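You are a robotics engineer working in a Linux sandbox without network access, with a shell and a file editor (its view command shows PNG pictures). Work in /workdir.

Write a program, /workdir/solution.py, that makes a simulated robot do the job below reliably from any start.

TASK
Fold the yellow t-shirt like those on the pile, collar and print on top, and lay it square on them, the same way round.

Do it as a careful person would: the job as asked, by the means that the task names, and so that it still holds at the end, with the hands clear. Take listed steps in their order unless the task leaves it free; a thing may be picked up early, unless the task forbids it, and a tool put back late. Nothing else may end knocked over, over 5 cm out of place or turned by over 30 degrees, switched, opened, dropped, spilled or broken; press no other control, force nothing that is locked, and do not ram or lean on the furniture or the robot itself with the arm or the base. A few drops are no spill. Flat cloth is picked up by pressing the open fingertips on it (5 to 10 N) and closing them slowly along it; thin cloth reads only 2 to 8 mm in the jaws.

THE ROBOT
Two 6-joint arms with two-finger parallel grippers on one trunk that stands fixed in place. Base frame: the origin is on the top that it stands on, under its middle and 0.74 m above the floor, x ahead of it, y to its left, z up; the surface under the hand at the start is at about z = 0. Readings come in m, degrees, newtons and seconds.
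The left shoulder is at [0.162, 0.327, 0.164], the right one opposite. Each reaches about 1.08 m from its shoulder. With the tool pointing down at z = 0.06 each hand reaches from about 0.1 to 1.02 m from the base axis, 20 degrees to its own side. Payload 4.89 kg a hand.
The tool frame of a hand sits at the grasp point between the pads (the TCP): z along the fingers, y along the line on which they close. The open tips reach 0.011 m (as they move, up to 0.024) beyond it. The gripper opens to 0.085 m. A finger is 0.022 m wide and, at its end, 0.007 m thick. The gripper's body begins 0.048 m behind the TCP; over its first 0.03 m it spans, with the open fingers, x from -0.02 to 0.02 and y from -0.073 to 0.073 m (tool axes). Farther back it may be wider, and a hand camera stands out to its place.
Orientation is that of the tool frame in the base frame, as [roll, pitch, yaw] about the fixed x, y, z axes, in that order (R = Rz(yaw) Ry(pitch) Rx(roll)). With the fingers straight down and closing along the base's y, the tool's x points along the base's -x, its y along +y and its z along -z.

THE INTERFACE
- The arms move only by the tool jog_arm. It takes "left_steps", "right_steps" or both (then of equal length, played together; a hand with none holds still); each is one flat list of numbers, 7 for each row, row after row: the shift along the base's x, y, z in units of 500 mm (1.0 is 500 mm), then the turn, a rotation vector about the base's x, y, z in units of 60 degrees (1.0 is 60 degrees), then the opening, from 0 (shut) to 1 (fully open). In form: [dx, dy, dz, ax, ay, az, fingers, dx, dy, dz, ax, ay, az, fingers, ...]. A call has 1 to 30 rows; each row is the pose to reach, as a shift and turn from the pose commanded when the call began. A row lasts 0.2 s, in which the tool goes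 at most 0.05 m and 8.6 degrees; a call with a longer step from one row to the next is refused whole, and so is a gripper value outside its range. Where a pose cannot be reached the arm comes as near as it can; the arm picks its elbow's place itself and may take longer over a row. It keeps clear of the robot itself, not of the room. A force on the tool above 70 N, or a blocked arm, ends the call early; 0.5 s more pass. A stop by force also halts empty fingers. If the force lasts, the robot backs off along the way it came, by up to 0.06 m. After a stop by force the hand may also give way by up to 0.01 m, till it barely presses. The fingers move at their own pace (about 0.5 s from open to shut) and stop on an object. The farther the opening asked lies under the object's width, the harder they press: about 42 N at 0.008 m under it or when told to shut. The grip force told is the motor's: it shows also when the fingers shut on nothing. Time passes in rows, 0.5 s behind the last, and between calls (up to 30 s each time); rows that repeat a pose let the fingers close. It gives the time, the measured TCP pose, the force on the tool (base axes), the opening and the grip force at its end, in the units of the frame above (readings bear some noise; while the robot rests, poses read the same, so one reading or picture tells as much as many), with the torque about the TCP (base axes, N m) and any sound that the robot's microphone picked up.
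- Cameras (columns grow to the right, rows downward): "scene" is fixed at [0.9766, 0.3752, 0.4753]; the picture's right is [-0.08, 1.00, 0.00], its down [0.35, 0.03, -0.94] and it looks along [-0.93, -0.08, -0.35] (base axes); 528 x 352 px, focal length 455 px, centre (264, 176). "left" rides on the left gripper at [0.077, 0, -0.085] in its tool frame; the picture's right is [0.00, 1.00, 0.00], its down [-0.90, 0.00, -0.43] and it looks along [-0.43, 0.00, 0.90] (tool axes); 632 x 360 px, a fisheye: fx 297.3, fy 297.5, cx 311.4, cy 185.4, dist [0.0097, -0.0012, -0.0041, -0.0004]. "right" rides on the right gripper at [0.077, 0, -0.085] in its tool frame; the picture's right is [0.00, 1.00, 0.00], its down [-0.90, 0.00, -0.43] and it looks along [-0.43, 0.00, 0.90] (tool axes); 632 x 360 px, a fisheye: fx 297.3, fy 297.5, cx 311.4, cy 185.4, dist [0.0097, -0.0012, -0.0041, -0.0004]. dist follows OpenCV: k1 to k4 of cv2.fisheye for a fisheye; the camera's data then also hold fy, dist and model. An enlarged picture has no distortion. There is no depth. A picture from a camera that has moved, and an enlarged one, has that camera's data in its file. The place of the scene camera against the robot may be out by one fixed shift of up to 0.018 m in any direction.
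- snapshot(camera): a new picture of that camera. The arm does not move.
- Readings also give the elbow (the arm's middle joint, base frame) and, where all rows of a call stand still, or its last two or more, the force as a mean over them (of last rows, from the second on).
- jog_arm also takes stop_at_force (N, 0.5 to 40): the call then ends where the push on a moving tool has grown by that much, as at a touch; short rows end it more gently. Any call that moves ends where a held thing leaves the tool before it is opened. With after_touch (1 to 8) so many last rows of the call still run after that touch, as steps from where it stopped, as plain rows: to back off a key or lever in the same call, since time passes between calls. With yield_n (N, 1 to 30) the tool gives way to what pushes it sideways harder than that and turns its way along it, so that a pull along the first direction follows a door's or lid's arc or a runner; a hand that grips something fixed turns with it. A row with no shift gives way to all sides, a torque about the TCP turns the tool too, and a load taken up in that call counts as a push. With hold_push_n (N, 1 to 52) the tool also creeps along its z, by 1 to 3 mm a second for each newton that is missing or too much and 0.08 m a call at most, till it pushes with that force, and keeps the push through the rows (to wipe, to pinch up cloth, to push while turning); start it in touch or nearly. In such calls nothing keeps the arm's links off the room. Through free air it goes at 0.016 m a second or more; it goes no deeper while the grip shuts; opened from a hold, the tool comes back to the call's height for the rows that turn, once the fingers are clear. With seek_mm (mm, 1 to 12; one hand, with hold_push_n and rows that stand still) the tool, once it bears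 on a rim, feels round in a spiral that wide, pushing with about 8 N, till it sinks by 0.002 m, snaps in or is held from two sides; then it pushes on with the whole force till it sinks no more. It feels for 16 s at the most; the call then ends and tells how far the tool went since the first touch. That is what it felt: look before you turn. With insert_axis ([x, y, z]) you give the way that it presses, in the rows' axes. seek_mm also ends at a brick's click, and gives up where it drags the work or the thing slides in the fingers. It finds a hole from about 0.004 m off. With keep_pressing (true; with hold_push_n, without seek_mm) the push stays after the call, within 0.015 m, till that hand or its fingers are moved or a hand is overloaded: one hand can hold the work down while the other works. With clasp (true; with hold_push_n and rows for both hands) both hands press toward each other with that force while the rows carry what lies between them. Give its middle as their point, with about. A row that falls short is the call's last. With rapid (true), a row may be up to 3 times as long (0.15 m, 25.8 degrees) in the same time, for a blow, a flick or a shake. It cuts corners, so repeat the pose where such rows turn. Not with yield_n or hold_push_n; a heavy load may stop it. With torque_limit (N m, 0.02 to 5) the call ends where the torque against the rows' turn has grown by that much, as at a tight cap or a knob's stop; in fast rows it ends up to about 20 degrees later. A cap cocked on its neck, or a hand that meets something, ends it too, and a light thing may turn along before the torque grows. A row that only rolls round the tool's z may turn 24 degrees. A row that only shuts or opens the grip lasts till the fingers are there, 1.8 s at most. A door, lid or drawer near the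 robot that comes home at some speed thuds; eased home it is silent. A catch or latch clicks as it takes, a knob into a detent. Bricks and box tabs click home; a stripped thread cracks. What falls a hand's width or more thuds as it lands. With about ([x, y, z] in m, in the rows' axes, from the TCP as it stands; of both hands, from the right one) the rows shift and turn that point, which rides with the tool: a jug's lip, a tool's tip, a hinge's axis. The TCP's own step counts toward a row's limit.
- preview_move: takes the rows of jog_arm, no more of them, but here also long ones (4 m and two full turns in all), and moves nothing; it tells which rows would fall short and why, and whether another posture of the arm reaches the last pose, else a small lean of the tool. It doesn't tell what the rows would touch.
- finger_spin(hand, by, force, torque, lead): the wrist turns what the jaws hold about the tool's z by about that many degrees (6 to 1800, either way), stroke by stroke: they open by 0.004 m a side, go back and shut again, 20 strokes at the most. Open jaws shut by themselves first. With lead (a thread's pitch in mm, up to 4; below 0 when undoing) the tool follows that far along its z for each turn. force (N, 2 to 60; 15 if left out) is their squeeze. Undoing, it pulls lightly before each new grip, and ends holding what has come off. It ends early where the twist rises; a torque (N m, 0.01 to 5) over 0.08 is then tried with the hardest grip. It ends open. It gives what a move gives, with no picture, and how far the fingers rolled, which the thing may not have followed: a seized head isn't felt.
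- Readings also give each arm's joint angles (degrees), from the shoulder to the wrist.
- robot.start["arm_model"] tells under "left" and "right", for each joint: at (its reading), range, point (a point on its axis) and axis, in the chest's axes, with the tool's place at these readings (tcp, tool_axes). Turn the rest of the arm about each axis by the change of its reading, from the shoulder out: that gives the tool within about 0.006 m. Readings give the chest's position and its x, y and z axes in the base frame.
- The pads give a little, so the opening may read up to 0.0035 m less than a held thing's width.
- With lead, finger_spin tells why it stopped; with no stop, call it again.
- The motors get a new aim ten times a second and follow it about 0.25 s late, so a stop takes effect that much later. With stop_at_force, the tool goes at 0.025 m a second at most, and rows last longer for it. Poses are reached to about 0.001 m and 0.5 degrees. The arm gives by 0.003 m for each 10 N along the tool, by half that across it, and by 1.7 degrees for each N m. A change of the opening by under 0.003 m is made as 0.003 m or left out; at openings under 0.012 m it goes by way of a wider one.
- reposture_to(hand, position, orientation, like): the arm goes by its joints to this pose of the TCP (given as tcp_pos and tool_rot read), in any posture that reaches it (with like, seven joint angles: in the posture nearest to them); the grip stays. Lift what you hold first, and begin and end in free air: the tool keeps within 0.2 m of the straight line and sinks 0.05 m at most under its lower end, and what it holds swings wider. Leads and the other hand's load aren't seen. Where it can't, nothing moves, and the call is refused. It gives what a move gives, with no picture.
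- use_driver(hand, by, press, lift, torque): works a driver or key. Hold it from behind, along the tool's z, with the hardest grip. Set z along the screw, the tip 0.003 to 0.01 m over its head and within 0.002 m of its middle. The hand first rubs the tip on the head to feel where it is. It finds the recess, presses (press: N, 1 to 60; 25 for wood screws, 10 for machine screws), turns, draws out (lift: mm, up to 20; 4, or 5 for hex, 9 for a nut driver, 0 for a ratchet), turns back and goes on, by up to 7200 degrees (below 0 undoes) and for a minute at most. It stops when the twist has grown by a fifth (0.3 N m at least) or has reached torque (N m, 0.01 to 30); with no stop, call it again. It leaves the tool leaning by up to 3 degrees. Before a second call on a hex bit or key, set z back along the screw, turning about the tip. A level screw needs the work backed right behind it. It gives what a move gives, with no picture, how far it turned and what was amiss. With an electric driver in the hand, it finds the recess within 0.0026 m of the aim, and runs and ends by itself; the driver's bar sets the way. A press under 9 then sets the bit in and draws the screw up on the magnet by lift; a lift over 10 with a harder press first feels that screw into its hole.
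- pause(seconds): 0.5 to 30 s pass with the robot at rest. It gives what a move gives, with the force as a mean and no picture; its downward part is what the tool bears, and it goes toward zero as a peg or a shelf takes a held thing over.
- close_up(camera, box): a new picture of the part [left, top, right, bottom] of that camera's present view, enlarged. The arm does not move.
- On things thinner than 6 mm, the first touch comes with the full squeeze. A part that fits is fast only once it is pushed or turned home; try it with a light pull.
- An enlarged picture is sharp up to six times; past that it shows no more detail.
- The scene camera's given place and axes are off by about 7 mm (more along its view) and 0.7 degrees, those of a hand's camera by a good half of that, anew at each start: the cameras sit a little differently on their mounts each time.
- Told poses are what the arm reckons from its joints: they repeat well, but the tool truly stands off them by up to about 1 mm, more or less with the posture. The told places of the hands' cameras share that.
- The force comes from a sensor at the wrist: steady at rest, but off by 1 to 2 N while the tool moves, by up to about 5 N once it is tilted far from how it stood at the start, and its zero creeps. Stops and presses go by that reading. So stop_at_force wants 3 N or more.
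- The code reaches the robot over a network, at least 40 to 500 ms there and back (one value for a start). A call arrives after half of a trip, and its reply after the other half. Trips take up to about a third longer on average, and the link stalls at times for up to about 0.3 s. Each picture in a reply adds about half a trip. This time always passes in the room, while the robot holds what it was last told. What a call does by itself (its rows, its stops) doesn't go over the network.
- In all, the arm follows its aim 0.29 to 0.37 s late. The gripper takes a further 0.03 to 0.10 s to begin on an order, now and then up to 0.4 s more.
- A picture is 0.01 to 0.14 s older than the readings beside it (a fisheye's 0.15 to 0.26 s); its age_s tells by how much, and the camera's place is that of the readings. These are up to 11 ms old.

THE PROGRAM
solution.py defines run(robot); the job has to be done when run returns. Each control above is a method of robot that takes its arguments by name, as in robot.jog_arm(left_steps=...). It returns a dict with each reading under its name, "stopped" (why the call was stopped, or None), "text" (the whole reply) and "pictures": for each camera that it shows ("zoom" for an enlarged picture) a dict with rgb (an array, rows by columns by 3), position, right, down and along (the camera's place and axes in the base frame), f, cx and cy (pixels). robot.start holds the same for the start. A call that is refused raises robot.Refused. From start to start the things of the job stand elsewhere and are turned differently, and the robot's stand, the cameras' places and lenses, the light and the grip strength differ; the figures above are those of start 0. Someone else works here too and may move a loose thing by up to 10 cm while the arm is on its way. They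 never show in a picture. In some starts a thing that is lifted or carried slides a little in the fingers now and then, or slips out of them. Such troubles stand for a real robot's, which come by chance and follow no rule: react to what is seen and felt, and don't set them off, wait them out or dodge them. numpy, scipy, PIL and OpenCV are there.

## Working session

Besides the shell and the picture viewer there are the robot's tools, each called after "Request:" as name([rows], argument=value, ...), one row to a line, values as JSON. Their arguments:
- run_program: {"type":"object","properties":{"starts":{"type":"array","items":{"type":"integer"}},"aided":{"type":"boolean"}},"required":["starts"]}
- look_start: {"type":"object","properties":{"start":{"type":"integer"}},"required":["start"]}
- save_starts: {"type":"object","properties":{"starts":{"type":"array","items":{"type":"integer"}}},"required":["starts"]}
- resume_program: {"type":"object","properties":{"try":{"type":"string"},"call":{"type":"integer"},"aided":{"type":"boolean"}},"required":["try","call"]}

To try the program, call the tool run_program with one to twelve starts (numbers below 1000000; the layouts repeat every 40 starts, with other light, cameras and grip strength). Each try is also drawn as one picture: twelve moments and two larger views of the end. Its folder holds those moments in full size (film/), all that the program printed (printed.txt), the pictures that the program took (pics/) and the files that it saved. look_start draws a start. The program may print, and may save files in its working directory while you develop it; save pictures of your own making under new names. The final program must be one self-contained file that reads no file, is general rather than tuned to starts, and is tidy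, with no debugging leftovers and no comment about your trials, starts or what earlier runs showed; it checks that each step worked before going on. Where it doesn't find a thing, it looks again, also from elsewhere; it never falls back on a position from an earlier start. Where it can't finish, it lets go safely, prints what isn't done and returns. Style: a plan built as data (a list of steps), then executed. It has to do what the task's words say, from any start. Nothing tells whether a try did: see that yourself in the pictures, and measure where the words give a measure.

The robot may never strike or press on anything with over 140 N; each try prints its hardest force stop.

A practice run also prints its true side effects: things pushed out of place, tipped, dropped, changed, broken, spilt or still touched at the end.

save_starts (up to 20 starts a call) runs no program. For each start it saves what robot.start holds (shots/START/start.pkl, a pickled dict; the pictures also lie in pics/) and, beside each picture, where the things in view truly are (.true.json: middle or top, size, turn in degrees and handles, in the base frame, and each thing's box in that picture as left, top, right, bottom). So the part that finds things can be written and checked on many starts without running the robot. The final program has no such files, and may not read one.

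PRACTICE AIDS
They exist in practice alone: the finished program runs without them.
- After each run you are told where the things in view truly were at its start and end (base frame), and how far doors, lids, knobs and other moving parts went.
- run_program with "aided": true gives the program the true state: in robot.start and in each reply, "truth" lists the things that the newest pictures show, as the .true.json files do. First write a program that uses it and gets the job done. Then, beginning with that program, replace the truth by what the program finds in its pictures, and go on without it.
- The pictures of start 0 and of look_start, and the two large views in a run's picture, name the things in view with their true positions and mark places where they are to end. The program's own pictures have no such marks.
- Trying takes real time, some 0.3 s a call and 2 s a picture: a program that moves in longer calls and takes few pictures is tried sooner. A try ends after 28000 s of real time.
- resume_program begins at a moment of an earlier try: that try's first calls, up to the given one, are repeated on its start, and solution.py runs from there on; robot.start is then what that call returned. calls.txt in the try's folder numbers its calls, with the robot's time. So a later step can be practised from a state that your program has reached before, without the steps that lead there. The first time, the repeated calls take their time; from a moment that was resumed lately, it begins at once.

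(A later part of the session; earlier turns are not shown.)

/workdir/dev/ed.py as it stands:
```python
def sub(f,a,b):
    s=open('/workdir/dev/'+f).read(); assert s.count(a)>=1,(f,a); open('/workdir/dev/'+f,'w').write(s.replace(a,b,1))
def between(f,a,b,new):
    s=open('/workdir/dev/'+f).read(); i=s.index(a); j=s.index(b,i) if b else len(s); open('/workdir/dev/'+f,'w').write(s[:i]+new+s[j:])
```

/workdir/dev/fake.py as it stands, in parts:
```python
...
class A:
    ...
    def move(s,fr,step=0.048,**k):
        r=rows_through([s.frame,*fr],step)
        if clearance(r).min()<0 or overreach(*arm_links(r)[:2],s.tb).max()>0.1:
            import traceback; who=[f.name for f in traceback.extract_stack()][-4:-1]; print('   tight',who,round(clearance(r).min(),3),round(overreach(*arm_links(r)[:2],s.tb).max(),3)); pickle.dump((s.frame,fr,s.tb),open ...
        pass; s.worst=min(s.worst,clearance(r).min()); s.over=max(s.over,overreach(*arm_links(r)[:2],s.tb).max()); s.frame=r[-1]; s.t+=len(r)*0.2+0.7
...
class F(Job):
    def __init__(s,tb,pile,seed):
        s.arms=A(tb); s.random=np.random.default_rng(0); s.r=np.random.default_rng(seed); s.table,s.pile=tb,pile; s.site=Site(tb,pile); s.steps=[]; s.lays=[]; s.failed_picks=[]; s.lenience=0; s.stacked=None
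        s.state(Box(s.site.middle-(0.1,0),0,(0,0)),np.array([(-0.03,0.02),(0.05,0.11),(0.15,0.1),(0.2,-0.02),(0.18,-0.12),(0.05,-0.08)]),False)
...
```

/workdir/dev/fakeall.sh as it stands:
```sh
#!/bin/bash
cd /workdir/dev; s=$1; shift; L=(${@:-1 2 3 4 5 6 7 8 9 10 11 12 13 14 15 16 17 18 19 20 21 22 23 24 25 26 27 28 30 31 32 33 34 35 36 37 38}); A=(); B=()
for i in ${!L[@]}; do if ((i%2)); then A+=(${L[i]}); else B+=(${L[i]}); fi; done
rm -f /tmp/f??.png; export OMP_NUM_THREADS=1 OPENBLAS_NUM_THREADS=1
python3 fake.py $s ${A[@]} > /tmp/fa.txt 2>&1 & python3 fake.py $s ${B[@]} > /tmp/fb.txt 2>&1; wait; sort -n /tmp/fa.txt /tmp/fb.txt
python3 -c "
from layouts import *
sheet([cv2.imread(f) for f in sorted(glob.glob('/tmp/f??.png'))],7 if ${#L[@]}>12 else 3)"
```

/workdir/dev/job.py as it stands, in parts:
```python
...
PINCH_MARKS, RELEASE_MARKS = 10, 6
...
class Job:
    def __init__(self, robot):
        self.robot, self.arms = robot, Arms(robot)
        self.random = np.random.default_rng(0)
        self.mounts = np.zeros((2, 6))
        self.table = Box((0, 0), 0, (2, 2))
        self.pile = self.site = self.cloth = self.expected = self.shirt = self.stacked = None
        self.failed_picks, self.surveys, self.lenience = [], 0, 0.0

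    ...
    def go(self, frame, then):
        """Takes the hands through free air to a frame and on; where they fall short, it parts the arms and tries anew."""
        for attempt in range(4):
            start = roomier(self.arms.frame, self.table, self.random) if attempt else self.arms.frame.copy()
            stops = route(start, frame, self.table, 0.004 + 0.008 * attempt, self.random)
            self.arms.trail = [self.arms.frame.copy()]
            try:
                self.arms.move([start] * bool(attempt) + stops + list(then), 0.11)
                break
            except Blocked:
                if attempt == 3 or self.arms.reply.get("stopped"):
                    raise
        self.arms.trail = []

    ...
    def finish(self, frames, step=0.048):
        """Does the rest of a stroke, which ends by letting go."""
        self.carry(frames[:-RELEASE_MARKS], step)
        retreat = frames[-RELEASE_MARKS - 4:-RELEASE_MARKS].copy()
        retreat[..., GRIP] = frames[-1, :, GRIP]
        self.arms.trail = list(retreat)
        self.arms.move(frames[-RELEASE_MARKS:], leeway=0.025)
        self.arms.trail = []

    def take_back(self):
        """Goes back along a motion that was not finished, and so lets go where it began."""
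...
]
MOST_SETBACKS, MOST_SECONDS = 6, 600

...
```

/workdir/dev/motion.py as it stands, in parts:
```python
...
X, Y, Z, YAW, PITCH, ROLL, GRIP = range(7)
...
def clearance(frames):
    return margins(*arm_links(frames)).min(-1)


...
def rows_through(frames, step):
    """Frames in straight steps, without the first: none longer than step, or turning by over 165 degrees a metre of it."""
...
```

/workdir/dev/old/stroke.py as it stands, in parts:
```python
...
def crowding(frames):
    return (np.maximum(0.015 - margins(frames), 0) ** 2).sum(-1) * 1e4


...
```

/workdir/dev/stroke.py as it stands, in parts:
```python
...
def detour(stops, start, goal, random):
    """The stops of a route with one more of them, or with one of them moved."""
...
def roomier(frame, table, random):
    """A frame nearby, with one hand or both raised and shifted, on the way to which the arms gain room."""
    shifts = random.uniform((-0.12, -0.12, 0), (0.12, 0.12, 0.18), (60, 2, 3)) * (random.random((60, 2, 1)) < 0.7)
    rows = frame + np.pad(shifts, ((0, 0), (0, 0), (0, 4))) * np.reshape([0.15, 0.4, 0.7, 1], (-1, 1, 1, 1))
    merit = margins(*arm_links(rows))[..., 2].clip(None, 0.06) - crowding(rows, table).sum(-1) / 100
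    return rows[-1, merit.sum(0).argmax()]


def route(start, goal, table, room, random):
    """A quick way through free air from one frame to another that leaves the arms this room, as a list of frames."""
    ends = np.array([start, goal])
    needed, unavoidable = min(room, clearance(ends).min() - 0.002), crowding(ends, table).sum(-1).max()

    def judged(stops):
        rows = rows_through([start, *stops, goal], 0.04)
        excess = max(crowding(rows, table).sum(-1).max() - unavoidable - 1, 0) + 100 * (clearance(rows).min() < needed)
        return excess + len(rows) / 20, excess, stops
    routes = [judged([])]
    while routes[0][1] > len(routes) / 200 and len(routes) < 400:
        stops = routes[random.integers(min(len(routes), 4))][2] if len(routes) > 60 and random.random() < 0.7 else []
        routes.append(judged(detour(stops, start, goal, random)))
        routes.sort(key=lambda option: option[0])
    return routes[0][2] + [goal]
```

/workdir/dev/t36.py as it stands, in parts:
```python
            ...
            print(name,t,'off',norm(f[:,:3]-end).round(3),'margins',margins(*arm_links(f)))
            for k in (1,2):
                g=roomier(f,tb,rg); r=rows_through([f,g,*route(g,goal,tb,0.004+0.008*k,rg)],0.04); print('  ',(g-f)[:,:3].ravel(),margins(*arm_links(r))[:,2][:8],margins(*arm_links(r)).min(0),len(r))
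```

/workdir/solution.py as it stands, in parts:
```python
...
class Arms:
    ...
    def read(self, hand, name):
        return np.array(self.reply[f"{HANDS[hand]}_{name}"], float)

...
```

```bash
cd /workdir; for s in 619 659 670; do echo == $s; grep -v "^  \[" runs/038_start$s/log.txt | sed 's/np.float64//g' | cut -c1-200 | head -48; done; cat dev/mont.py
```

```text
== 619
survey [ 0.163 -0.078] 45.0 [0.149 0.187] -152.488
LOOK 1 t 14.1 area 0.035 pile [0.151 0.186] -152.258 ([[0.32, -0.11, 0.001], [0.385, -0.094, 0.001]], 0.24, 0.073)
site [ 0.185 -0.145] -7.5 1.695
hems [((0.25), (0.08), (0.271)), ((0.19), (0.06), (0.192))] False
lay unravel (0, 1) span 0.297 [ 0.56  -0.325] 142.5 flip False cost 1.313 pick 0.045 way 0.373
LOOK 2 t 64.0 area 0.128 pile [0.15  0.186] -152.247 ([[0.207, -0.328, 0.007], [0.249, -0.052, 0.012]], 0.84, 0.028)
hems [((0.89), (0.86), (0.279)), ((0.71), (0.57), (0.306))] False
SHORT ["right hand out of reach, approached as far as the arm can: row 10 (row 10: the arm would meet the robot's body; short by 0.015 m and 4.0 degrees)"]
BLOCKED a hand fell short
LOOK 3 t 79.2 area 0.128 pile [0.15  0.186] -152.265 ([[0.207, -0.328, 0.007], [0.249, -0.052, 0.012]], 0.84, 0.028)
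hems [((0.89), (0.86), (0.278)), ((0.71), (0.57), (0.303))] False
lay unravel (1, 0) span 0.416 [ 0.53  -0.115] -142.5 flip False cost 1.275 pick 0.083 way 0.72
LOOK 4 t 118.4 area 0.095 pile [0.15  0.186] -152.185 ([[0.395, -0.383, 0.005], [0.198, -0.141, 0.004]], 0.64, 0.03)
hems [((0.62), (0.8), (0.308)), ((0.7), (0.66), (0.274))] False
lay open (0, 1) span 0.288 [ 0.2  -0.31] 45.0 flip False cost 1.221 pick 0.0 way 0.74
LOOK 5 t 151.9 area 0.138 pile [0.15  0.186] -152.185 ([[0.325, -0.417, 0.005], [0.09, -0.209, 0.007]], 0.9, 0.03)
hems [((0.94), (1.03), (0.309)), ((0.82), (0.6), (0.246))] False
lay untwist (0, 1) span 0.342 [ 0.485 -0.325] 127.5 flip False cost 0.852 pick 0.0 way 0.335
LOOK 6 t 181.9 area 0.144 pile [0.15  0.186] -152.232 ([[0.128, -0.117, 0.002], [0.391, 0.057, 0.012]], 0.94, 0.023)
hems [((0.9), (0.93), (0.313)), ((0.68), (0.48), (0.315))] False
lay fold (0, 1) span 0.288 [ 0.215 -0.28 ] 37.5 flip False cost 3.681 pick 0.072 way 1.199
LOOK 7 t 213.2 area 0.14 pile [0.15  0.186] -152.232 ([[0.307, -0.409, 0.002], [0.114, -0.161, 0.01]], 0.92, 0.025)
hems [((0.94), (1.05), (0.318)), ((0.8), (0.59), (0.261))] False
fold 0.132 0.014 (1, 0)
LOOK 8 t 234.9 area 0.104 pile [0.15  0.186] -152.232 ([[0.301, -0.411, 0.002], [0.207, -0.285, 0.015]], 0.69, 0.031)
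side [0.081 0.082 0.083 0.084 0.084 0.084 0.084 0.084 0.084 0.084 0.084 0.084 0.084 0.083 0.084 0.083 0.082]
fold 0.087 0.015 (1, 0)
LOOK 9 t 248.7 area 0.075 pile [0.15  0.186] -152.232 ([[0.228, -0.307, 0.015], [0.207, -0.285, 0.015]], 0.5, 0.043)
side [0.089 0.091 0.092 0.092 0.093 0.093 0.093 0.093 0.094 0.094 0.094 0.093 0.093 0.093 0.095 0.097 0.099]
fold 1.882 0.011 (0, 1)
LOOK 10 t 272.3 area 0.037 pile [0.15  0.186] -152.239 ([[0.567, -0.093, 0.007], [0.545, -0.032, 0.007]], 0.26, 0.046)
half [ 0.206 -0.097] [0.422 0.085] [[-0.097 -0.097 -0.097 -0.096 -0.096 -0.095 -0.093 -0.092]
 [ 0.085  0.084  0.083  0.083  0.084  0.082  0.082  0.081]] [0.206 0.212]
PILE 11 [0.151 0.187] -152.329 {'centre': [0.461, -0.114, 0.014], 'top_z': 0.046, 'lies_open': 0.26}
fold 0.526 0.015 (1, 0)
PILE 12 [0.151 0.187] -152.329 {'centre': [0.163, 0.197, 0.058], 'top_z': 0.081, 'lies_open': 0.27}
inspect [-0.001  0.012] [0.007 0.006] [ 0.008 -0.028] -5.807
Could not check that it lies square: the print is off the middle of the pile.
lay unravel (1, 0) span 0.12 [ 0.59 -0.28] 157.5 flip False cost 1.225 pick 0.481 way 0.282
LOOK 13 t 334.1 area 0.041 pile [0.152 0.186] -152.335 ([[0.405, -0.299, 0.005], [0.43, -0.181, 0.01]], 0.28, 0.039)
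hems [((0.3), (0.27), (0.173)), ((0.3), (0.02), (0.203))] True
lay unravel (1, 0) span 0.289 [ 0.56  -0.325] 142.5 flip False cost 1.409 pick 0.0 way 0.652
LOOK 14 t 365.5 area 0.089 pile [0.149 0.186] -152.354 ([[0.3, -0.324, 0.002], [0.275, -0.226, 0.002]], 0.59, 0.044)
hems [((0.64), (0.54), (0.173)), ((0.53), (0.48), (0.241))] False
lay unravel (1, 0) span 0.439 [ 0.275 -0.28 ] 52.5 flip False cost 0.889 pick 1.751 way 0.204
LOOK 15 t 402.2 area 0.083 pile [0.149 0.186] -152.946 ([[0.14, -0.101, 0.002], [0.317, -0.037, 0.005]], 0.55, 0.034)
hems [((0.57), (0.65), (0.302)), ((0.42), (0.31), (0.275))] False
lay open (0, 1) span 0.288 [ 0.23 -0.28] 30.0 flip False cost 1.57 pick 0.15 way 0.839
== 659
survey [ 0.27  -0.185] 45.0 [0.151 0.185] -152.488
LOOK 1 t 13.1 area 0.035 pile [0.151 0.182] -152.418 ([[0.32, -0.11, 0.001], [0.385, -0.094, 0.001]], 0.24, 0.073)
site [ 0.17 -0.13] -7.5 2.194
hems [((0.26), (0.08), (0.27)), ((0.2), (0.06), (0.189))] False
lay unravel (1, 0) span 0.286 [ 0.23  -0.295] 45.0 flip False cost 1.334 pick 0.084 way 0.499
LOOK 2 t 76.7 area 0.127 pile [0.152 0.184] -152.381 ([[0.275, 0.056, 0.012], [0.536, -0.023, 0.013]], 0.84, 0.038)
hems [((0.9), (0.85), (0.273)), ((0.75), (0.55), (0.289))] False
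lay open (1, 0) span 0.31 [ 0.515 -0.34 ] 135.0 flip False cost 2.18 pick 0.0 way 0.399
LOOK 3 t 105.8 area 0.137 pile [0.152 0.184] -152.381 ([[0.631, -0.237, 0.009], [0.411, -0.447, 0.01]], 0.91, 0.026)
hems [((0.93), (1.01), (0.315)), ((0.73), (0.53), (0.28))] False
lay untwist (1, 0) span 0.371 [ 0.215 -0.34 ] 52.5 flip False cost 2.865 pick 0.399 way 0.292
LOOK 4 t 143.4 area 0.141 pile [0.15  0.182] -152.334 ([[0.308, 0.045, 0.003], [0.541, -0.149, 0.004]], 0.95, 0.026)
hems [((0.89), (0.92), (0.311)), ((0.72), (0.5), (0.305))] False
lay fold (0, 1) span 0.288 [ 0.17 -0.13] -7.5 flip False cost 4.689 pick 0.021 way 0.687
LOOK 5 t 171.9 area 0.142 pile [0.15  0.184] -152.312 ([[0.154, -0.29, 0.006], [0.2, 0.011, 0.002]], 0.94, 0.029)
hems [((0.92), (1.02), (0.32)), ((0.79), (0.59), (0.252))] False
fold 0.0 0.035 (0, 1)
LOOK 6 t 191.0 area 0.106 pile [0.15  0.184] -152.181 ([[0.154, -0.286, 0.004], [0.178, -0.119, 0.021]], 0.71, 0.036)
side [0.084 0.083 0.083 0.083 0.083 0.083 0.083 0.083 0.083 0.083 0.083 0.082 0.083 0.082 0.083 0.082 0.082]
fold 0.459 0.013 (0, 1)
LOOK 7 t 205.9 area 0.074 pile [0.15  0.184] -152.23 ([[0.162, -0.168, 0.013], [0.178, -0.121, 0.021]], 0.5, 0.046)
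side [0.091 0.091 0.092 0.092 0.092 0.092 0.091 0.09  0.09  0.089 0.089 0.088 0.087 0.087 0.086 0.085 0.085]
fold 0.433 0.015 (1, 0)
LOOK 8 t 222.5 area 0.036 pile [0.15  0.182] -152.258 ([[0.585, -0.225, 0.008], [0.574, -0.169, 0.004]], 0.26, 0.041)
half [ 0.199 -0.093] [0.417 0.086] [[-0.092 -0.092 -0.091 -0.09  -0.089 -0.088 -0.086 -0.084]
 [ 0.084  0.084  0.084  0.084  0.084  0.084  0.084  0.086]] [0.202 0.199]
PILE 9 [0.151 0.183] -151.394 {'centre': [0.475, -0.172, 0.014], 'top_z': 0.041, 'lies_open': 0.26}
fold 0.912 0.014 (1, 0)
PILE 10 [0.151 0.183] -151.394 {'centre': [0.155, 0.196, 0.056], 'top_z': 0.082, 'lies_open': 0.31}
inspect [0.008 0.023] [0.007 0.01 ] [ 0.012 -0.015] -2.08
Could not check that it lies square: the shirt lies past the pile's edge.
lay unravel (1, 0) span 0.118 [ 0.605 -0.28 ] 157.5 flip False cost 1.264 pick 1.125 way 0.344
LOOK 11 t 284.7 area 0.051 pile [0.151 0.183] -151.394 ([[0.393, -0.359, 0.002], [0.461, -0.155, 0.008]], 0.34, 0.044)
hems [((0.37), (0.12), (0.177)), ((0.36), (0.11), (0.219))] True
lay unravel (1, 0) span 0.306 [ 0.56  -0.325] 142.5 flip False cost 1.523 pick 0.0 way 0.587
LOOK 12 t 316.1 area 0.087 pile [0.15  0.182] -151.75 ([[0.288, -0.409, 0.002], [0.278, -0.227, 0.002]], 0.58, 0.046)
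hems [((0.59), (0.61), (0.241)), ((0.58), (0.52), (0.185))] False
lay open (0, 1) span 0.237 [ 0.245 -0.295] 37.5 flip False cost 1.713 pick 0.227 way 0.911
LOOK 13 t 346.2 area 0.119 pile [0.15  0.183] -151.964 ([[0.328, -0.385, 0.002], [0.217, -0.198, 0.009]], 0.78, 0.039)
hems [((0.84), (0.92), (0.277)), ((0.69), (0.61), (0.302))] False
lay untwist (0, 1) span 0.38 [ 0.485 -0.325] 127.5 flip False cost 0.885 pick 0.0 way 0.387
LOOK 14 t 377.1 area 0.133 pile [0.15  0.183] -151.964 ([[0.175, -0.084, 0.012], [0.442, 0.049, 0.007]], 0.88, 0.025)
hems [((0.91), (0.92), (0.308)), ((0.78), (0.6), (0.218))] False
lay fold (0, 1) span 0.288 [ 0.215 -0.28 ] 37.5 flip False cost 4.099 pick 0.134 way 1.196
LOOK 15 t 405.6 area 0.133 pile [0.15  0.183] -151.964 ([[0.314, -0.406, 0.009], [0.127, -0.169, 0.002]], 0.87, 0.037)
hems [((0.94), (1.04), (0.304)), ((0.8), (0.61), (0.244))] False
fold 0.049 0.024 (1, 0)
LOOK 16 t 426.3 area 0.099 pile [0.15  0.182] -152.062 ([[0.304, -0.405, 0.006], [0.191, -0.262, 0.021]], 0.66, 0.038)
== 670
survey [0.114 0.029] 45.0 [0.473 0.149] 136.149
LOOK 1 t 11.8 area 0.035 pile [0.475 0.147] 135.474 ([[0.211, 0.066, 0.001], [0.21, 0.0, 0.001]], 0.24, 0.073)
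site [0.17  0.185] -75.0 6.516
hems [((0.43), (0.25), (0.206)), ((0.39), (0.18), (0.269))] False
lay unravel (1, 0) span 0.295 [0.23  0.305] -37.5 flip False cost 12.686 pick 0.125 way 1.359
LOOK 2 t 76.6 area 0.079 pile [0.475 0.147] 135.474 ([[0.575, 0.283, 0.013], [0.542, 0.079, 0.052]], 0.83, 0.067)
hems [((0.7), (0.56), (0.316)), ((0.71), (0.53), (0.29))] False
lay open (1, 0) span 0.288 [ 0.365 -0.13 ] 120.0 flip False cost 7.943 pick 0.146 way 0.649
LOOK 3 t 107.5 area 0.119 pile [0.475 0.146] 135.054 ([[0.223, -0.212, 0.009], [0.113, -0.014, 0.002]], 0.82, 0.064)
hems [((0.59), (0.38), (0.3)), ((0.55), (0.19), (0.195))] False
lay unravel (0, 1) span 0.469 [ 0.08 -0.01] -30.0 flip True cost 8.449 pick 0.342 way 1.66
LOOK 4 t 141.2 area 0.104 pile [0.475 0.146] 135.054 ([[0.395, -0.074, 0.002], [0.22, -0.321, 0.003]], 0.7, 0.022)
hems [((0.64), (0.75), (0.316)), ((0.69), (0.54), (0.273))] False
lay open (1, 0) span 0.288 [ 0.365 -0.13 ] 120.0 flip False cost 7.943 pick 0.186 way 0.649
LOOK 5 t 169.6 area 0.125 pile [0.475 0.146] 134.801 ([[0.498, -0.038, 0.007], [0.24, -0.196, 0.004]], 0.84, 0.037)
hems [((0.93), (1.05), (0.316)), ((0.76), (0.6), (0.343))] False
lay turn (1, 0) span 0.288 [ 0.35  -0.115] 157.5 flip False cost 1.355 pick 0.0 way 0.213
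LOOK 6 t 199.9 area 0.085 pile [0.475 0.146] 134.801 ([[0.409, 0.035, 0.008], [0.292, -0.249, 0.004]], 0.57, 0.039)
hems [((0.52), (1.12), (0.318)), ((0.29), (0.57), (0.347))] False
lay fold (1, 0) span 0.288 [0.17  0.215] -75.0 flip False cost 11.283 pick 0.0 way 1.548
LOOK 7 t 230.8 area 0.134 pile [0.475 0.146] 135.078 ([[0.015, 0.168, 0.008], [0.31, 0.252, 0.004]], 0.91, 0.023)
hems [((0.94), (0.85), (0.317)), ((0.81), (0.63), (0.259))] False
fold 0.13 0.026 (0, 1)
LOOK 8 t 249.1 area 0.106 pile [0.475 0.146] 135.287 ([[0.013, 0.171, 0.005], [0.196, 0.23, 0.022]], 0.71, 0.029)
side [0.085 0.087 0.09  0.093 0.095 0.097 0.097 0.098 0.099 0.098 0.098 0.098 0.097 0.097 0.097 0.097 0.098]
fold 0.139 0.018 (0, 1)
LOOK 9 t 265.3 area 0.073 pile [0.475 0.146] 135.341 ([[0.143, 0.215, 0.026], [0.193, 0.229, 0.022]], 0.5, 0.031)
side [0.078 0.077 0.075 0.075 0.076 0.076 0.076 0.076 0.076 0.075 0.074 0.074 0.073 0.074 0.075 0.075 0.075]
Could not fold its right side in: the fold is not where it belongs.
LOOK 10 t 267.6 area 0.073 pile [0.475 0.147] 135.42 ([[0.143, 0.215, 0.026], [0.193, 0.229, 0.022]], 0.5, 0.031)
hems [] False
BLOCKED an arm was stopped
LOOK 11 t 292.3 area 0.029 pile [0.475 0.146] 135.022 ([[0.122, 0.251, 0.045], [0.136, 0.236, 0.029]], 0.2, 0.072)
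hems [((0.17), (0.01), (0.204)), ((0.17), (-0.03), (0.171))] False
lay unravel (1, 0) span 0.386 [0.275 0.095] -165.0 flip True cost 13.677 pick 0.638 way 2.945
LOOK 12 t 337.0 area 0.09 pile [0.475 0.146] 135.022 ([[0.18, 0.213, 0.002], [0.082, 0.188, 0.008]], 0.61, 0.056)
hems [((0.62), (0.41), (0.233)), ((0.52), (0.35), (0.284))] False
lay unravel (0, 1) span 0.487 [ 0.08 -0.01] -30.0 flip True cost 8.78 pick 0.232 way 1.659
LOOK 13 t 366.8 area 0.08 pile [0.475 0.146] 135.022 ([[0.267, 0.121, 0.005], [0.307, 0.048, 0.002]], 0.55, 0.038)
hems [((0.58), (0.63), (0.302)), ((0.42), (0.41), (0.232))] False
SHORT ['left hand out of reach, approached as far as the arm can: row 9 (row 9: the arm would meet the other arm; short by 0.023 m and 4.0 degrees)', 'right hand out of reach, approached as far as the
BLOCKED an arm was stopped
LOOK 14 t 390.6 area 0.08 pile [0.475 0.146] 135.022 ([[0.267, 0.121, 0.005], [0.307, 0.048, 0.002]], 0.55, 0.038)
hems [((0.57), (0.63), (0.304)), ((0.41), (0.4), (0.23))] False
lay open (1, 0) span 0.288 [ 0.365 -0.13 ] 120.0 flip False cost 7.943 pick 0.123 way 0.649
LOOK 15 t 419.7 area 0.096 pile [0.475 0.146] 134.783 ([[0.41, -0.113, 0.005], [0.338, -0.152, 0.002]], 0.64, 0.044)
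hems [((0.76), (0.44), (0.314))] False
lay unravel (1, 0) span 0.439 [ 0.08 -0.01] -30.0 flip True cost 7.526 pick 0.042 way 1.855
import sys,glob,cv2,numpy as np,os
cols,w=int(sys.argv[1]),int(sys.argv[2]); ims=[]
for pat in sys.argv[3:]:
    for f in sorted(glob.glob(pat)):
        im=cv2.imread(f); s=w/im.shape[1]; im=cv2.resize(im,None,fx=s,fy=s,interpolation=cv2.INTER_AREA if s<1 else cv2.INTER_CUBIC)[:, :w]
        im=np.pad(im,((0,0),(0,w-im.shape[1]),(0,0)))
        cv2.putText(im,f.replace('runs/','').replace('start','').replace('.png','').replace('.jpg','')[-28:],(3,12),0,0.4,(0,255,255),1); ims.append(im)
rows=[]
for i in range(0,len(ims),cols):
    r=ims[i:i+cols]; h=max(m.shape[0] for m in r); r=[np.pad(m,((0,h-m.shape[0]),(0,0),(0,0))) for m in r]
    r=np.hstack(r); rows.append(np.pad(r,((0,0),(0,w*cols-r.shape[1]),(0,0))))
if os.path.exists('/workdir/dev/v.png'): os.remove('/workdir/dev/v.png')
cv2.imwrite('/workdir/dev/v.png',np.vstack(rows))
```

```bash
cd /workdir/dev; cat > x.py <<'EOF'
from ed import *
between('stroke.py','def route(',None,'''def route(start, goal, table, room, random, way_back=()):
    """A quick way through free air from one frame to another that leaves the arms this room, as a list of frames.

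    It may begin along the way back, a list of frames by which the hands have come."""
    ends = np.array([start, goal])
    needed, unavoidable = min(room, clearance(ends).min() - 0.002), crowding(ends, table).sum(-1).max()

    def judged(stops):
        rows = rows_through([start, *stops, goal], 0.04)
        excess = max(crowding(rows, table).sum(-1).max() - unavoidable - 1, 0) + 100 * (clearance(rows).min() < needed)
        return excess + len(rows) / 20, excess, stops
    routes = [judged(list(way_back[:count])) for count in range(len(way_back) + 1)]
    while True:
        routes.sort(key=lambda option: option[0])
        if routes[0][1] <= len(routes) / 200 or len(routes) >= 400:
            return routes[0][2] + [goal]
        stops = routes[random.integers(min(len(routes), 4))][2] if len(routes) > 60 and random.random() < 0.7 else []
        routes.append(judged(detour(stops, start, goal, random)))
''')
sub('job.py','0.004 + 0.008 * attempt, self.random)','0.004 + 0.008 * attempt, self.random, way_back)')
sub('job.py','''        for attempt in range(4):
            start = roomier''','''        way_back, self.way_back = self.way_back, []
        for attempt in range(4):
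            start = roomier''')
sub('job.py','''        self.arms.move(frames[-RELEASE_MARKS:], leeway=0.025)
        self.arms.trail = []
''','''        self.arms.move(frames[-RELEASE_MARKS:], leeway=0.025)
        self.arms.trail = []
        self.way_back = [frame for frame in emptied[::-1] if frame[:, Z].min() > 0.17][:3]
''')
sub('job.py','''        retreat = frames[-RELEASE_MARKS - 4:-RELEASE_MARKS].copy()
        retreat[..., GRIP] = frames[-1, :, GRIP]
        self.arms.trail = list(retreat)
''','''        emptied = frames[:-RELEASE_MARKS].copy()
        emptied[..., GRIP] = frames[-1, :, GRIP]
        self.arms.trail = list(emptied[-4:])
''')
sub('job.py','self.failed_picks, self.surveys, self.lenience = [], 0, 0.0','self.failed_picks, self.way_back, self.surveys, self.lenience = [], [], 0, 0.0')
sub('job.py','MOST_SETBACKS, MOST_SECONDS = 6, 600','MOST_SETBACKS, MOST_SECONDS = 6, 800')
sub('fake.py','s.failed_picks=[];','s.failed_picks=[]; s.way_back=[];')
sub('t36.py','''            for k in (1,2):
                g=roomier(f,tb,rg); r=rows_through([f,g,*route(g,goal,tb,0.004+0.008*k,rg)],0.04)''','''            back=[x for x in w.frames[1:-6][::-1] if x[:,2].min()>0.17][:3]
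            for k in (0,1,2):
                g=roomier(f,tb,rg) if k else f; r=rows_through([f,g,*route(g,goal,tb,0.004+0.008*k,rg,back)],0.04)''')
EOF
python3 x.py; python3 t36.py; sed -i 's/^CAP=450/CAP=640/' dev.py; time bash fakeall.sh 1 12 27
```

```text
worst turn 7.913423444402395
682 (np.float64(-180.0), np.float64(-180.0)) off [0.008 0.01 ] margins [0.019 0.015 0.092]
   [0. 0. 0. 0. 0. 0.] [0.092 0.082 0.073 0.065 0.058 0.052 0.047 0.044] [0.019 0.015 0.037] 43
   [ 0.111 -0.072  0.124  0.05  -0.032  0.121] [0.104 0.118 0.134 0.151 0.167 0.157 0.149 0.141] [0.03  0.018 0.104] 47
   [ 0.04  -0.118  0.144  0.057 -0.006  0.041] [0.1   0.112 0.122 0.133 0.146 0.142 0.138 0.134] [0.03  0.017 0.096] 47
682 (np.float64(-180.0), np.float64(0.0)) off [0.008 0.002] margins [0.018 0.016 0.017]
   [0. 0. 0. 0. 0. 0.] [0.017 0.017 0.02  0.026 0.034 0.042 0.051 0.059] [0.018 0.016 0.017] 20
   [-0.007 -0.107  0.089  0.032 -0.084  0.039] [0.053 0.092 0.133 0.174 0.17  0.167 0.165 0.163] [0.025 0.025 0.053] 23
   [ 0.     0.     0.     0.03  -0.11   0.151] [0.038 0.06  0.074 0.09  0.111 0.111 0.112 0.114] [0.018 0.024 0.038] 24
682 (np.float64(0.0), np.float64(-180.0)) off [0.004 0.009] margins [0.028 0.015 0.079]
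   [0. 0. 0. 0. 0. 0.] [0.079 0.068 0.058 0.049 0.041 0.034 0.029 0.025] [0.028 0.015 0.012] 43
   [0.    0.    0.    0.107 0.053 0.125] [0.068 0.062 0.063 0.071 0.077 0.076 0.069 0.062] [0.028 0.018 0.035] 47
   [ 0.     0.     0.     0.044 -0.047  0.034] [0.1   0.123 0.111 0.101 0.091 0.083 0.076 0.07 ] [0.028 0.023 0.051] 44
682 (np.float64(0.0), np.float64(0.0)) off [0.001 0.001] margins [0.049 0.02  0.015]
   [0. 0. 0. 0. 0. 0.] [0.015 0.063 0.116 0.164 0.21  0.251 0.239 0.227] [0.049 0.02  0.015] 21
   [ 0.     0.     0.     0.093 -0.098  0.069] [0.042 0.07  0.098 0.123 0.11  0.1   0.092 0.087] [0.049 0.033 0.042] 19
   [ 0.053  0.033  0.024  0.065 -0.073  0.063] [0.051 0.087 0.123 0.103 0.085 0.07  0.058 0.051] [0.056 0.033 0.047] 18
623 (np.float64(0.0), np.float64(0.0)) off [0.001 0.001] margins [0.101 0.029 0.014]
   [0. 0. 0. 0. 0. 0.] [0.014 0.01  0.008 0.008 0.01  0.013 0.016 0.016] [0.058 0.01  0.008] 42
   [ 0.029  0.069  0.161 -0.063 -0.053  0.097] [0.028 0.039 0.051 0.064 0.079 0.065 0.048 0.051] [ 0.058 -0.01  -0.009] 20
   [ 0.043  0.105  0.155 -0.047 -0.05   0.125] [0.029 0.044 0.059 0.076 0.096 0.092 0.089 0.077] [ 0.058 -0.011 -0.01 ] 25
623 (np.float64(180.0), np.float64(0.0)) off [0.018 0.003] margins [0.048 0.018 0.013]
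   [0. 0. 0. 0. 0. 0.] [0.013 0.017 0.022 0.009 0.007 0.018 0.019 0.025] [ 0.039 -0.011  0.007] 41
   [ 0.085  0.006  0.003 -0.022 -0.001  0.034] [0.016 0.021 0.028 0.011 0.002 0.004 0.015 0.013] [ 0.058 -0.018  0.002] 35
   [ 0.     0.     0.    -0.024 -0.014  0.031] [0.023 0.034 0.04  0.044 0.037 0.019 0.001 0.002] [ 0.045 -0.02  -0.002] 33
12 ok unrF-22 opeF-15 unt-180 fol-22 least 1.4 room 0.004 over 0.028 t 139 cpu 19/40 lay [1.5, 1.3, 1.2, 1.9] fold [0.0, 0.6, 0.2, 0.4]
27 ok unr-112 ope-22 untF-8 tur-105 fol-30 fol-30 least 2.1 room 0.010 over 0.031 t 187 cpu 10/38 lay [2.6, 0.8, 0.3, 0.4, 3.9, 3.9] fold [0.0, 0.8, 0.3, 0.3]
real	0m40.833s
user	1m13.558s
sys	0m5.108s
```

```bash
cd /workdir; python3 dev/build.py dev; python3 -c "import ast;ast.parse(open('solution.py').read())"
```

```text
1588 lines
```

Request:
run_program(starts=[722,762,703,743,710,750,701,702,739,714,716,718], aided=true)

```text
start 722: the program ran to its end; ended at 653 s after 185 calls; force stops 0; side effects: none; picture: runs/039_start722/film.png
truly, at the start (base frame, m): yellow painting t-shirt middle [0.221, -0.051, 0.026], its own corners (two of the hem, then the upper outer ends) [[0.203, -0.044, 0.001], [0.237, -0.102, 0.001], [0.259, -0.138, 0.005], [0.155, 0.022, 0.001]], the middle of its top edge [0.221, -0.166, 0.001], 24% lying open; folded yellow t-shirt middle [0.425, 0.147, 0.031], turned 51.0 degrees; folded yellow t-shirt middle [0.427, 0.152, 0.01], turned 48.0 degrees
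truly, at the end (base frame, m): yellow painting t-shirt middle [0.248, 0.072, 0.013], its own corners (two of the hem, then the upper outer ends) [[0.03, 0.181, 0.01], [0.298, 0.261, 0.009], [0.401, 0.017, 0.013], [0.111, -0.084, 0.002]], the middle of its top edge [0.356, -0.085, 0.002], 78% lying open

start 762: the program ran to its end; ended at 658 s after 186 calls; force stops 0; side effects: none; picture: runs/039_start762/film.png
truly, at the start (base frame, m): yellow painting t-shirt middle [0.221, -0.051, 0.026], its own corners (two of the hem, then the upper outer ends) [[0.203, -0.044, 0.001], [0.237, -0.102, 0.001], [0.259, -0.138, 0.005], [0.155, 0.022, 0.001]], the middle of its top edge [0.221, -0.166, 0.001], 24% lying open; folded yellow t-shirt middle [0.425, 0.147, 0.031], turned 51.0 degrees; folded yellow t-shirt middle [0.427, 0.152, 0.01], turned 48.0 degrees
truly, at the end (base frame, m): yellow painting t-shirt middle [0.26, -0.062, 0.006], its own corners (two of the hem, then the upper outer ends) [[-0.005, -0.12, 0.002], [0.214, -0.302, 0.004], [0.457, -0.135, 0.001], [0.167, 0.175, 0.01]], the middle of its top edge [0.399, 0.068, 0.018], 91% lying open

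start 703: the program ran to its end; ended at 430 s after 138 calls; force stops 0; side effects: none; picture: runs/039_start703/film.png
truly, at the start (base frame, m): yellow painting t-shirt middle [0.236, -0.034, 0.026], its own corners (two of the hem, then the upper outer ends) [[0.219, -0.026, 0.001], [0.25, -0.085, 0.001], [0.27, -0.123, 0.005], [0.174, 0.043, 0.001]], the middle of its top edge [0.231, -0.149, 0.001], 24% lying open; folded yellow t-shirt middle [0.48, 0.166, 0.031], turned 68.0 degrees; folded yellow t-shirt middle [0.485, 0.173, 0.01], turned 66.0 degrees
truly, at the end (base frame, m): yellow painting t-shirt middle [0.491, 0.164, 0.057], its own corners (two of the hem, then the upper outer ends) [[0.407, 0.134, 0.045], [0.435, 0.245, 0.051], [0.427, 0.165, 0.065], [0.47, 0.194, 0.052]], the middle of its top edge [0.385, 0.21, 0.043], 29% lying open; folded yellow t-shirt middle [0.481, 0.169, 0.031], turned 68.0 degrees

start 743: the program ran to its end; ended at 434 s after 141 calls; force stops 0; side effects: none; picture: runs/039_start743/film.png
truly, at the start (base frame, m): yellow painting t-shirt middle [0.236, -0.034, 0.026], its own corners (two of the hem, then the upper outer ends) [[0.219, -0.026, 0.001], [0.25, -0.085, 0.001], [0.27, -0.123, 0.005], [0.174, 0.043, 0.001]], the middle of its top edge [0.231, -0.149, 0.001], 24% lying open; folded yellow t-shirt middle [0.48, 0.166, 0.031], turned 68.0 degrees; folded yellow t-shirt middle [0.485, 0.173, 0.01], turned 66.0 degrees
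truly, at the end (base frame, m): yellow painting t-shirt middle [0.491, 0.16, 0.056], its own corners (two of the hem, then the upper outer ends) [[0.385, 0.127, 0.043], [0.439, 0.222, 0.05], [0.462, 0.235, 0.069], [0.452, 0.182, 0.073]], the middle of its top edge [0.379, 0.199, 0.043], 29% lying open; folded yellow t-shirt middle [0.481, 0.169, 0.031], turned 68.0 degrees

start 710: the program ran to its end; ended at 669 s after 217 calls; force stops 0; side effects: none; picture: runs/039_start710/film.png
truly, at the start (base frame, m): yellow painting t-shirt middle [0.223, 0.051, 0.026], its own corners (two of the hem, then the upper outer ends) [[0.211, 0.066, 0.001], [0.21, 0.0, 0.001], [0.21, -0.043, 0.005], [0.205, 0.149, 0.001]], the middle of its top edge [0.163, -0.047, 0.001], 24% lying open; folded yellow t-shirt middle [0.472, 0.149, 0.031], turned 45.0 degrees; folded yellow t-shirt middle [0.48, 0.155, 0.01], turned 42.0 degrees
truly, at the end (base frame, m): yellow painting t-shirt middle [0.202, 0.011, 0.011], its own corners (two of the hem, then the upper outer ends) [[0.059, -0.196, 0.002], [0.158, -0.042, 0.035], [0.348, 0.092, 0.004], [0.322, -0.085, 0.016]], the middle of its top edge [0.283, 0.166, 0.024], 46% lying open

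start 750: the program ran to its end; ended at 652 s after 175 calls; force stops 0; side effects: cs pile tipped; cs pile was pushed out of place; cs pile was pushed out of place; cs shirt is still touched; picture: runs/039_start750/film.png
truly, at the start (base frame, m): yellow painting t-shirt middle [0.223, 0.051, 0.026], its own corners (two of the hem, then the upper outer ends) [[0.211, 0.066, 0.001], [0.21, 0.0, 0.001], [0.21, -0.043, 0.005], [0.205, 0.149, 0.001]], the middle of its top edge [0.163, -0.047, 0.001], 24% lying open; folded yellow t-shirt middle [0.472, 0.149, 0.031], turned 45.0 degrees; folded yellow t-shirt middle [0.48, 0.155, 0.01], turned 42.0 degrees
truly, at the end (base frame, m): yellow painting t-shirt middle [0.26, 0.028, 0.005], its own corners (two of the hem, then the upper outer ends) [[0.506, -0.05, 0.002], [0.248, -0.193, 0.001], [0.071, 0.02, 0.001], [0.339, 0.212, 0.001]], the middle of its top edge [0.149, 0.192, 0.002], 87% lying open

start 701: the program ran to its end; ended at 257 s after 93 calls; force stops 0; side effects: none; picture: runs/039_start701/film.png
truly, at the start (base frame, m): yellow painting t-shirt middle [0.337, 0.139, 0.026], its own corners (two of the hem, then the upper outer ends) [[0.322, 0.151, 0.001], [0.338, 0.086, 0.001], [0.349, 0.045, 0.005], [0.295, 0.228, 0.001]], the middle of its top edge [0.304, 0.029, 0.001], 24% lying open; folded yellow t-shirt middle [0.509, 0.406, 0.031], turned 78.0 degrees; folded yellow t-shirt middle [0.515, 0.415, 0.01], turned 76.0 degrees
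truly, at the end (base frame, m): yellow painting t-shirt middle [0.524, 0.407, 0.059], its own corners (two of the hem, then the upper outer ends) [[0.456, 0.378, 0.043], [0.464, 0.462, 0.048], [0.51, 0.429, 0.063], [0.496, 0.361, 0.063]], the middle of its top edge [0.405, 0.432, 0.043], 28% lying open

start 702: the program ran to its end; ended at 338 s after 107 calls; force stops 0; side effects: none; picture: runs/039_start702/film.png
truly, at the start (base frame, m): yellow painting t-shirt middle [0.26, -0.055, 0.026], its own corners (two of the hem, then the upper outer ends) [[0.243, -0.047, 0.001], [0.272, -0.107, 0.001], [0.292, -0.145, 0.005], [0.199, 0.023, 0.001]], the middle of its top edge [0.252, -0.17, 0.001], 24% lying open
truly, at the end (base frame, m): yellow painting t-shirt middle [0.204, 0.167, 0.057], its own corners (two of the hem, then the upper outer ends) [[0.128, 0.12, 0.047], [0.131, 0.222, 0.048], [0.161, 0.249, 0.06], [0.183, 0.129, 0.051]], the middle of its top edge [0.087, 0.147, 0.043], 27% lying open

start 739: the program ran to its end; ended at 604 s after 209 calls; force stops 0; side effects: none; picture: runs/039_start739/film.png
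truly, at the start (base frame, m): yellow painting t-shirt middle [0.331, -0.095, 0.026], its own corners (two of the hem, then the upper outer ends) [[0.32, -0.11, 0.001], [0.385, -0.094, 0.001], [0.425, -0.083, 0.005], [0.242, -0.138, 0.001]], the middle of its top edge [0.442, -0.127, 0.001], 24% lying open
truly, at the end (base frame, m): yellow painting t-shirt middle [0.156, 0.199, 0.057], its own corners (two of the hem, then the upper outer ends) [[0.093, 0.124, 0.055], [0.069, 0.211, 0.05], [0.127, 0.209, 0.051], [0.113, 0.222, 0.06]], the middle of its top edge [0.065, 0.146, 0.044], 27% lying open

start 714: the program ran to its end; ended at 242 s after 91 calls; force stops 0; side effects: none; picture: runs/039_start714/film.png
truly, at the start (base frame, m): yellow painting t-shirt middle [0.391, -0.037, 0.026], its own corners (two of the hem, then the upper outer ends) [[0.372, -0.04, 0.001], [0.429, -0.075, 0.001], [0.466, -0.096, 0.005], [0.298, -0.003, 0.001]], the middle of its top edge [0.445, -0.139, 0.001], 24% lying open; folded yellow t-shirt middle [0.318, 0.242, 0.031], turned 84.0 degrees; folded yellow t-shirt middle [0.32, 0.256, 0.01], turned 81.0 degrees
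truly, at the end (base frame, m): yellow painting t-shirt middle [0.333, 0.243, 0.057], its own corners (two of the hem, then the upper outer ends) [[0.244, 0.216, 0.044], [0.262, 0.275, 0.05], [0.313, 0.298, 0.052], [0.307, 0.197, 0.051]], the middle of its top edge [0.218, 0.26, 0.044], 26% lying open

start 716: the program ran to its end; ended at 408 s after 149 calls; force stops 0; side effects: none; picture: runs/039_start716/film.png
truly, at the start (base frame, m): yellow painting t-shirt middle [0.431, 0.003, 0.026], its own corners (two of the hem, then the upper outer ends) [[0.413, 0.008, 0.001], [0.45, -0.047, 0.001], [0.474, -0.082, 0.005], [0.36, 0.072, 0.001]], the middle of its top edge [0.439, -0.112, 0.001], 24% lying open; folded yellow t-shirt middle [0.472, 0.213, 0.031], turned 92.0 degrees; folded yellow t-shirt middle [0.473, 0.221, 0.01], turned 89.0 degrees
truly, at the end (base frame, m): yellow painting t-shirt middle [0.477, 0.219, 0.056], its own corners (two of the hem, then the upper outer ends) [[0.394, 0.171, 0.044], [0.4, 0.263, 0.047], [0.453, 0.272, 0.052], [0.454, 0.16, 0.056]], the middle of its top edge [0.356, 0.216, 0.04], 28% lying open

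start 718: the program ran to its end; ended at 650 s after 237 calls; force stops 0; side effects: none; picture: runs/039_start718/film.png
truly, at the start (base frame, m): yellow painting t-shirt middle [0.406, -0.031, 0.026], its own corners (two of the hem, then the upper outer ends) [[0.387, -0.03, 0.001], [0.437, -0.074, 0.001], [0.469, -0.102, 0.005], [0.321, 0.019, 0.001]], the middle of its top edge [0.442, -0.14, 0.001], 24% lying open
truly, at the end (base frame, m): yellow painting t-shirt middle [0.465, -0.101, 0.014], its own corners (two of the hem, then the upper outer ends) [[0.553, -0.055, 0.004], [0.547, -0.028, 0.003], [0.457, -0.084, 0.021], [0.516, -0.144, 0.012]], the middle of its top edge [0.547, -0.033, 0.002], 26% lying open; folded yellow t-shirt middle [0.303, 0.321, 0.031], turned 72.0 degrees; folded yellow t-shirt middle [0.309, 0.327, 0.01], turned 69.0 degrees
```

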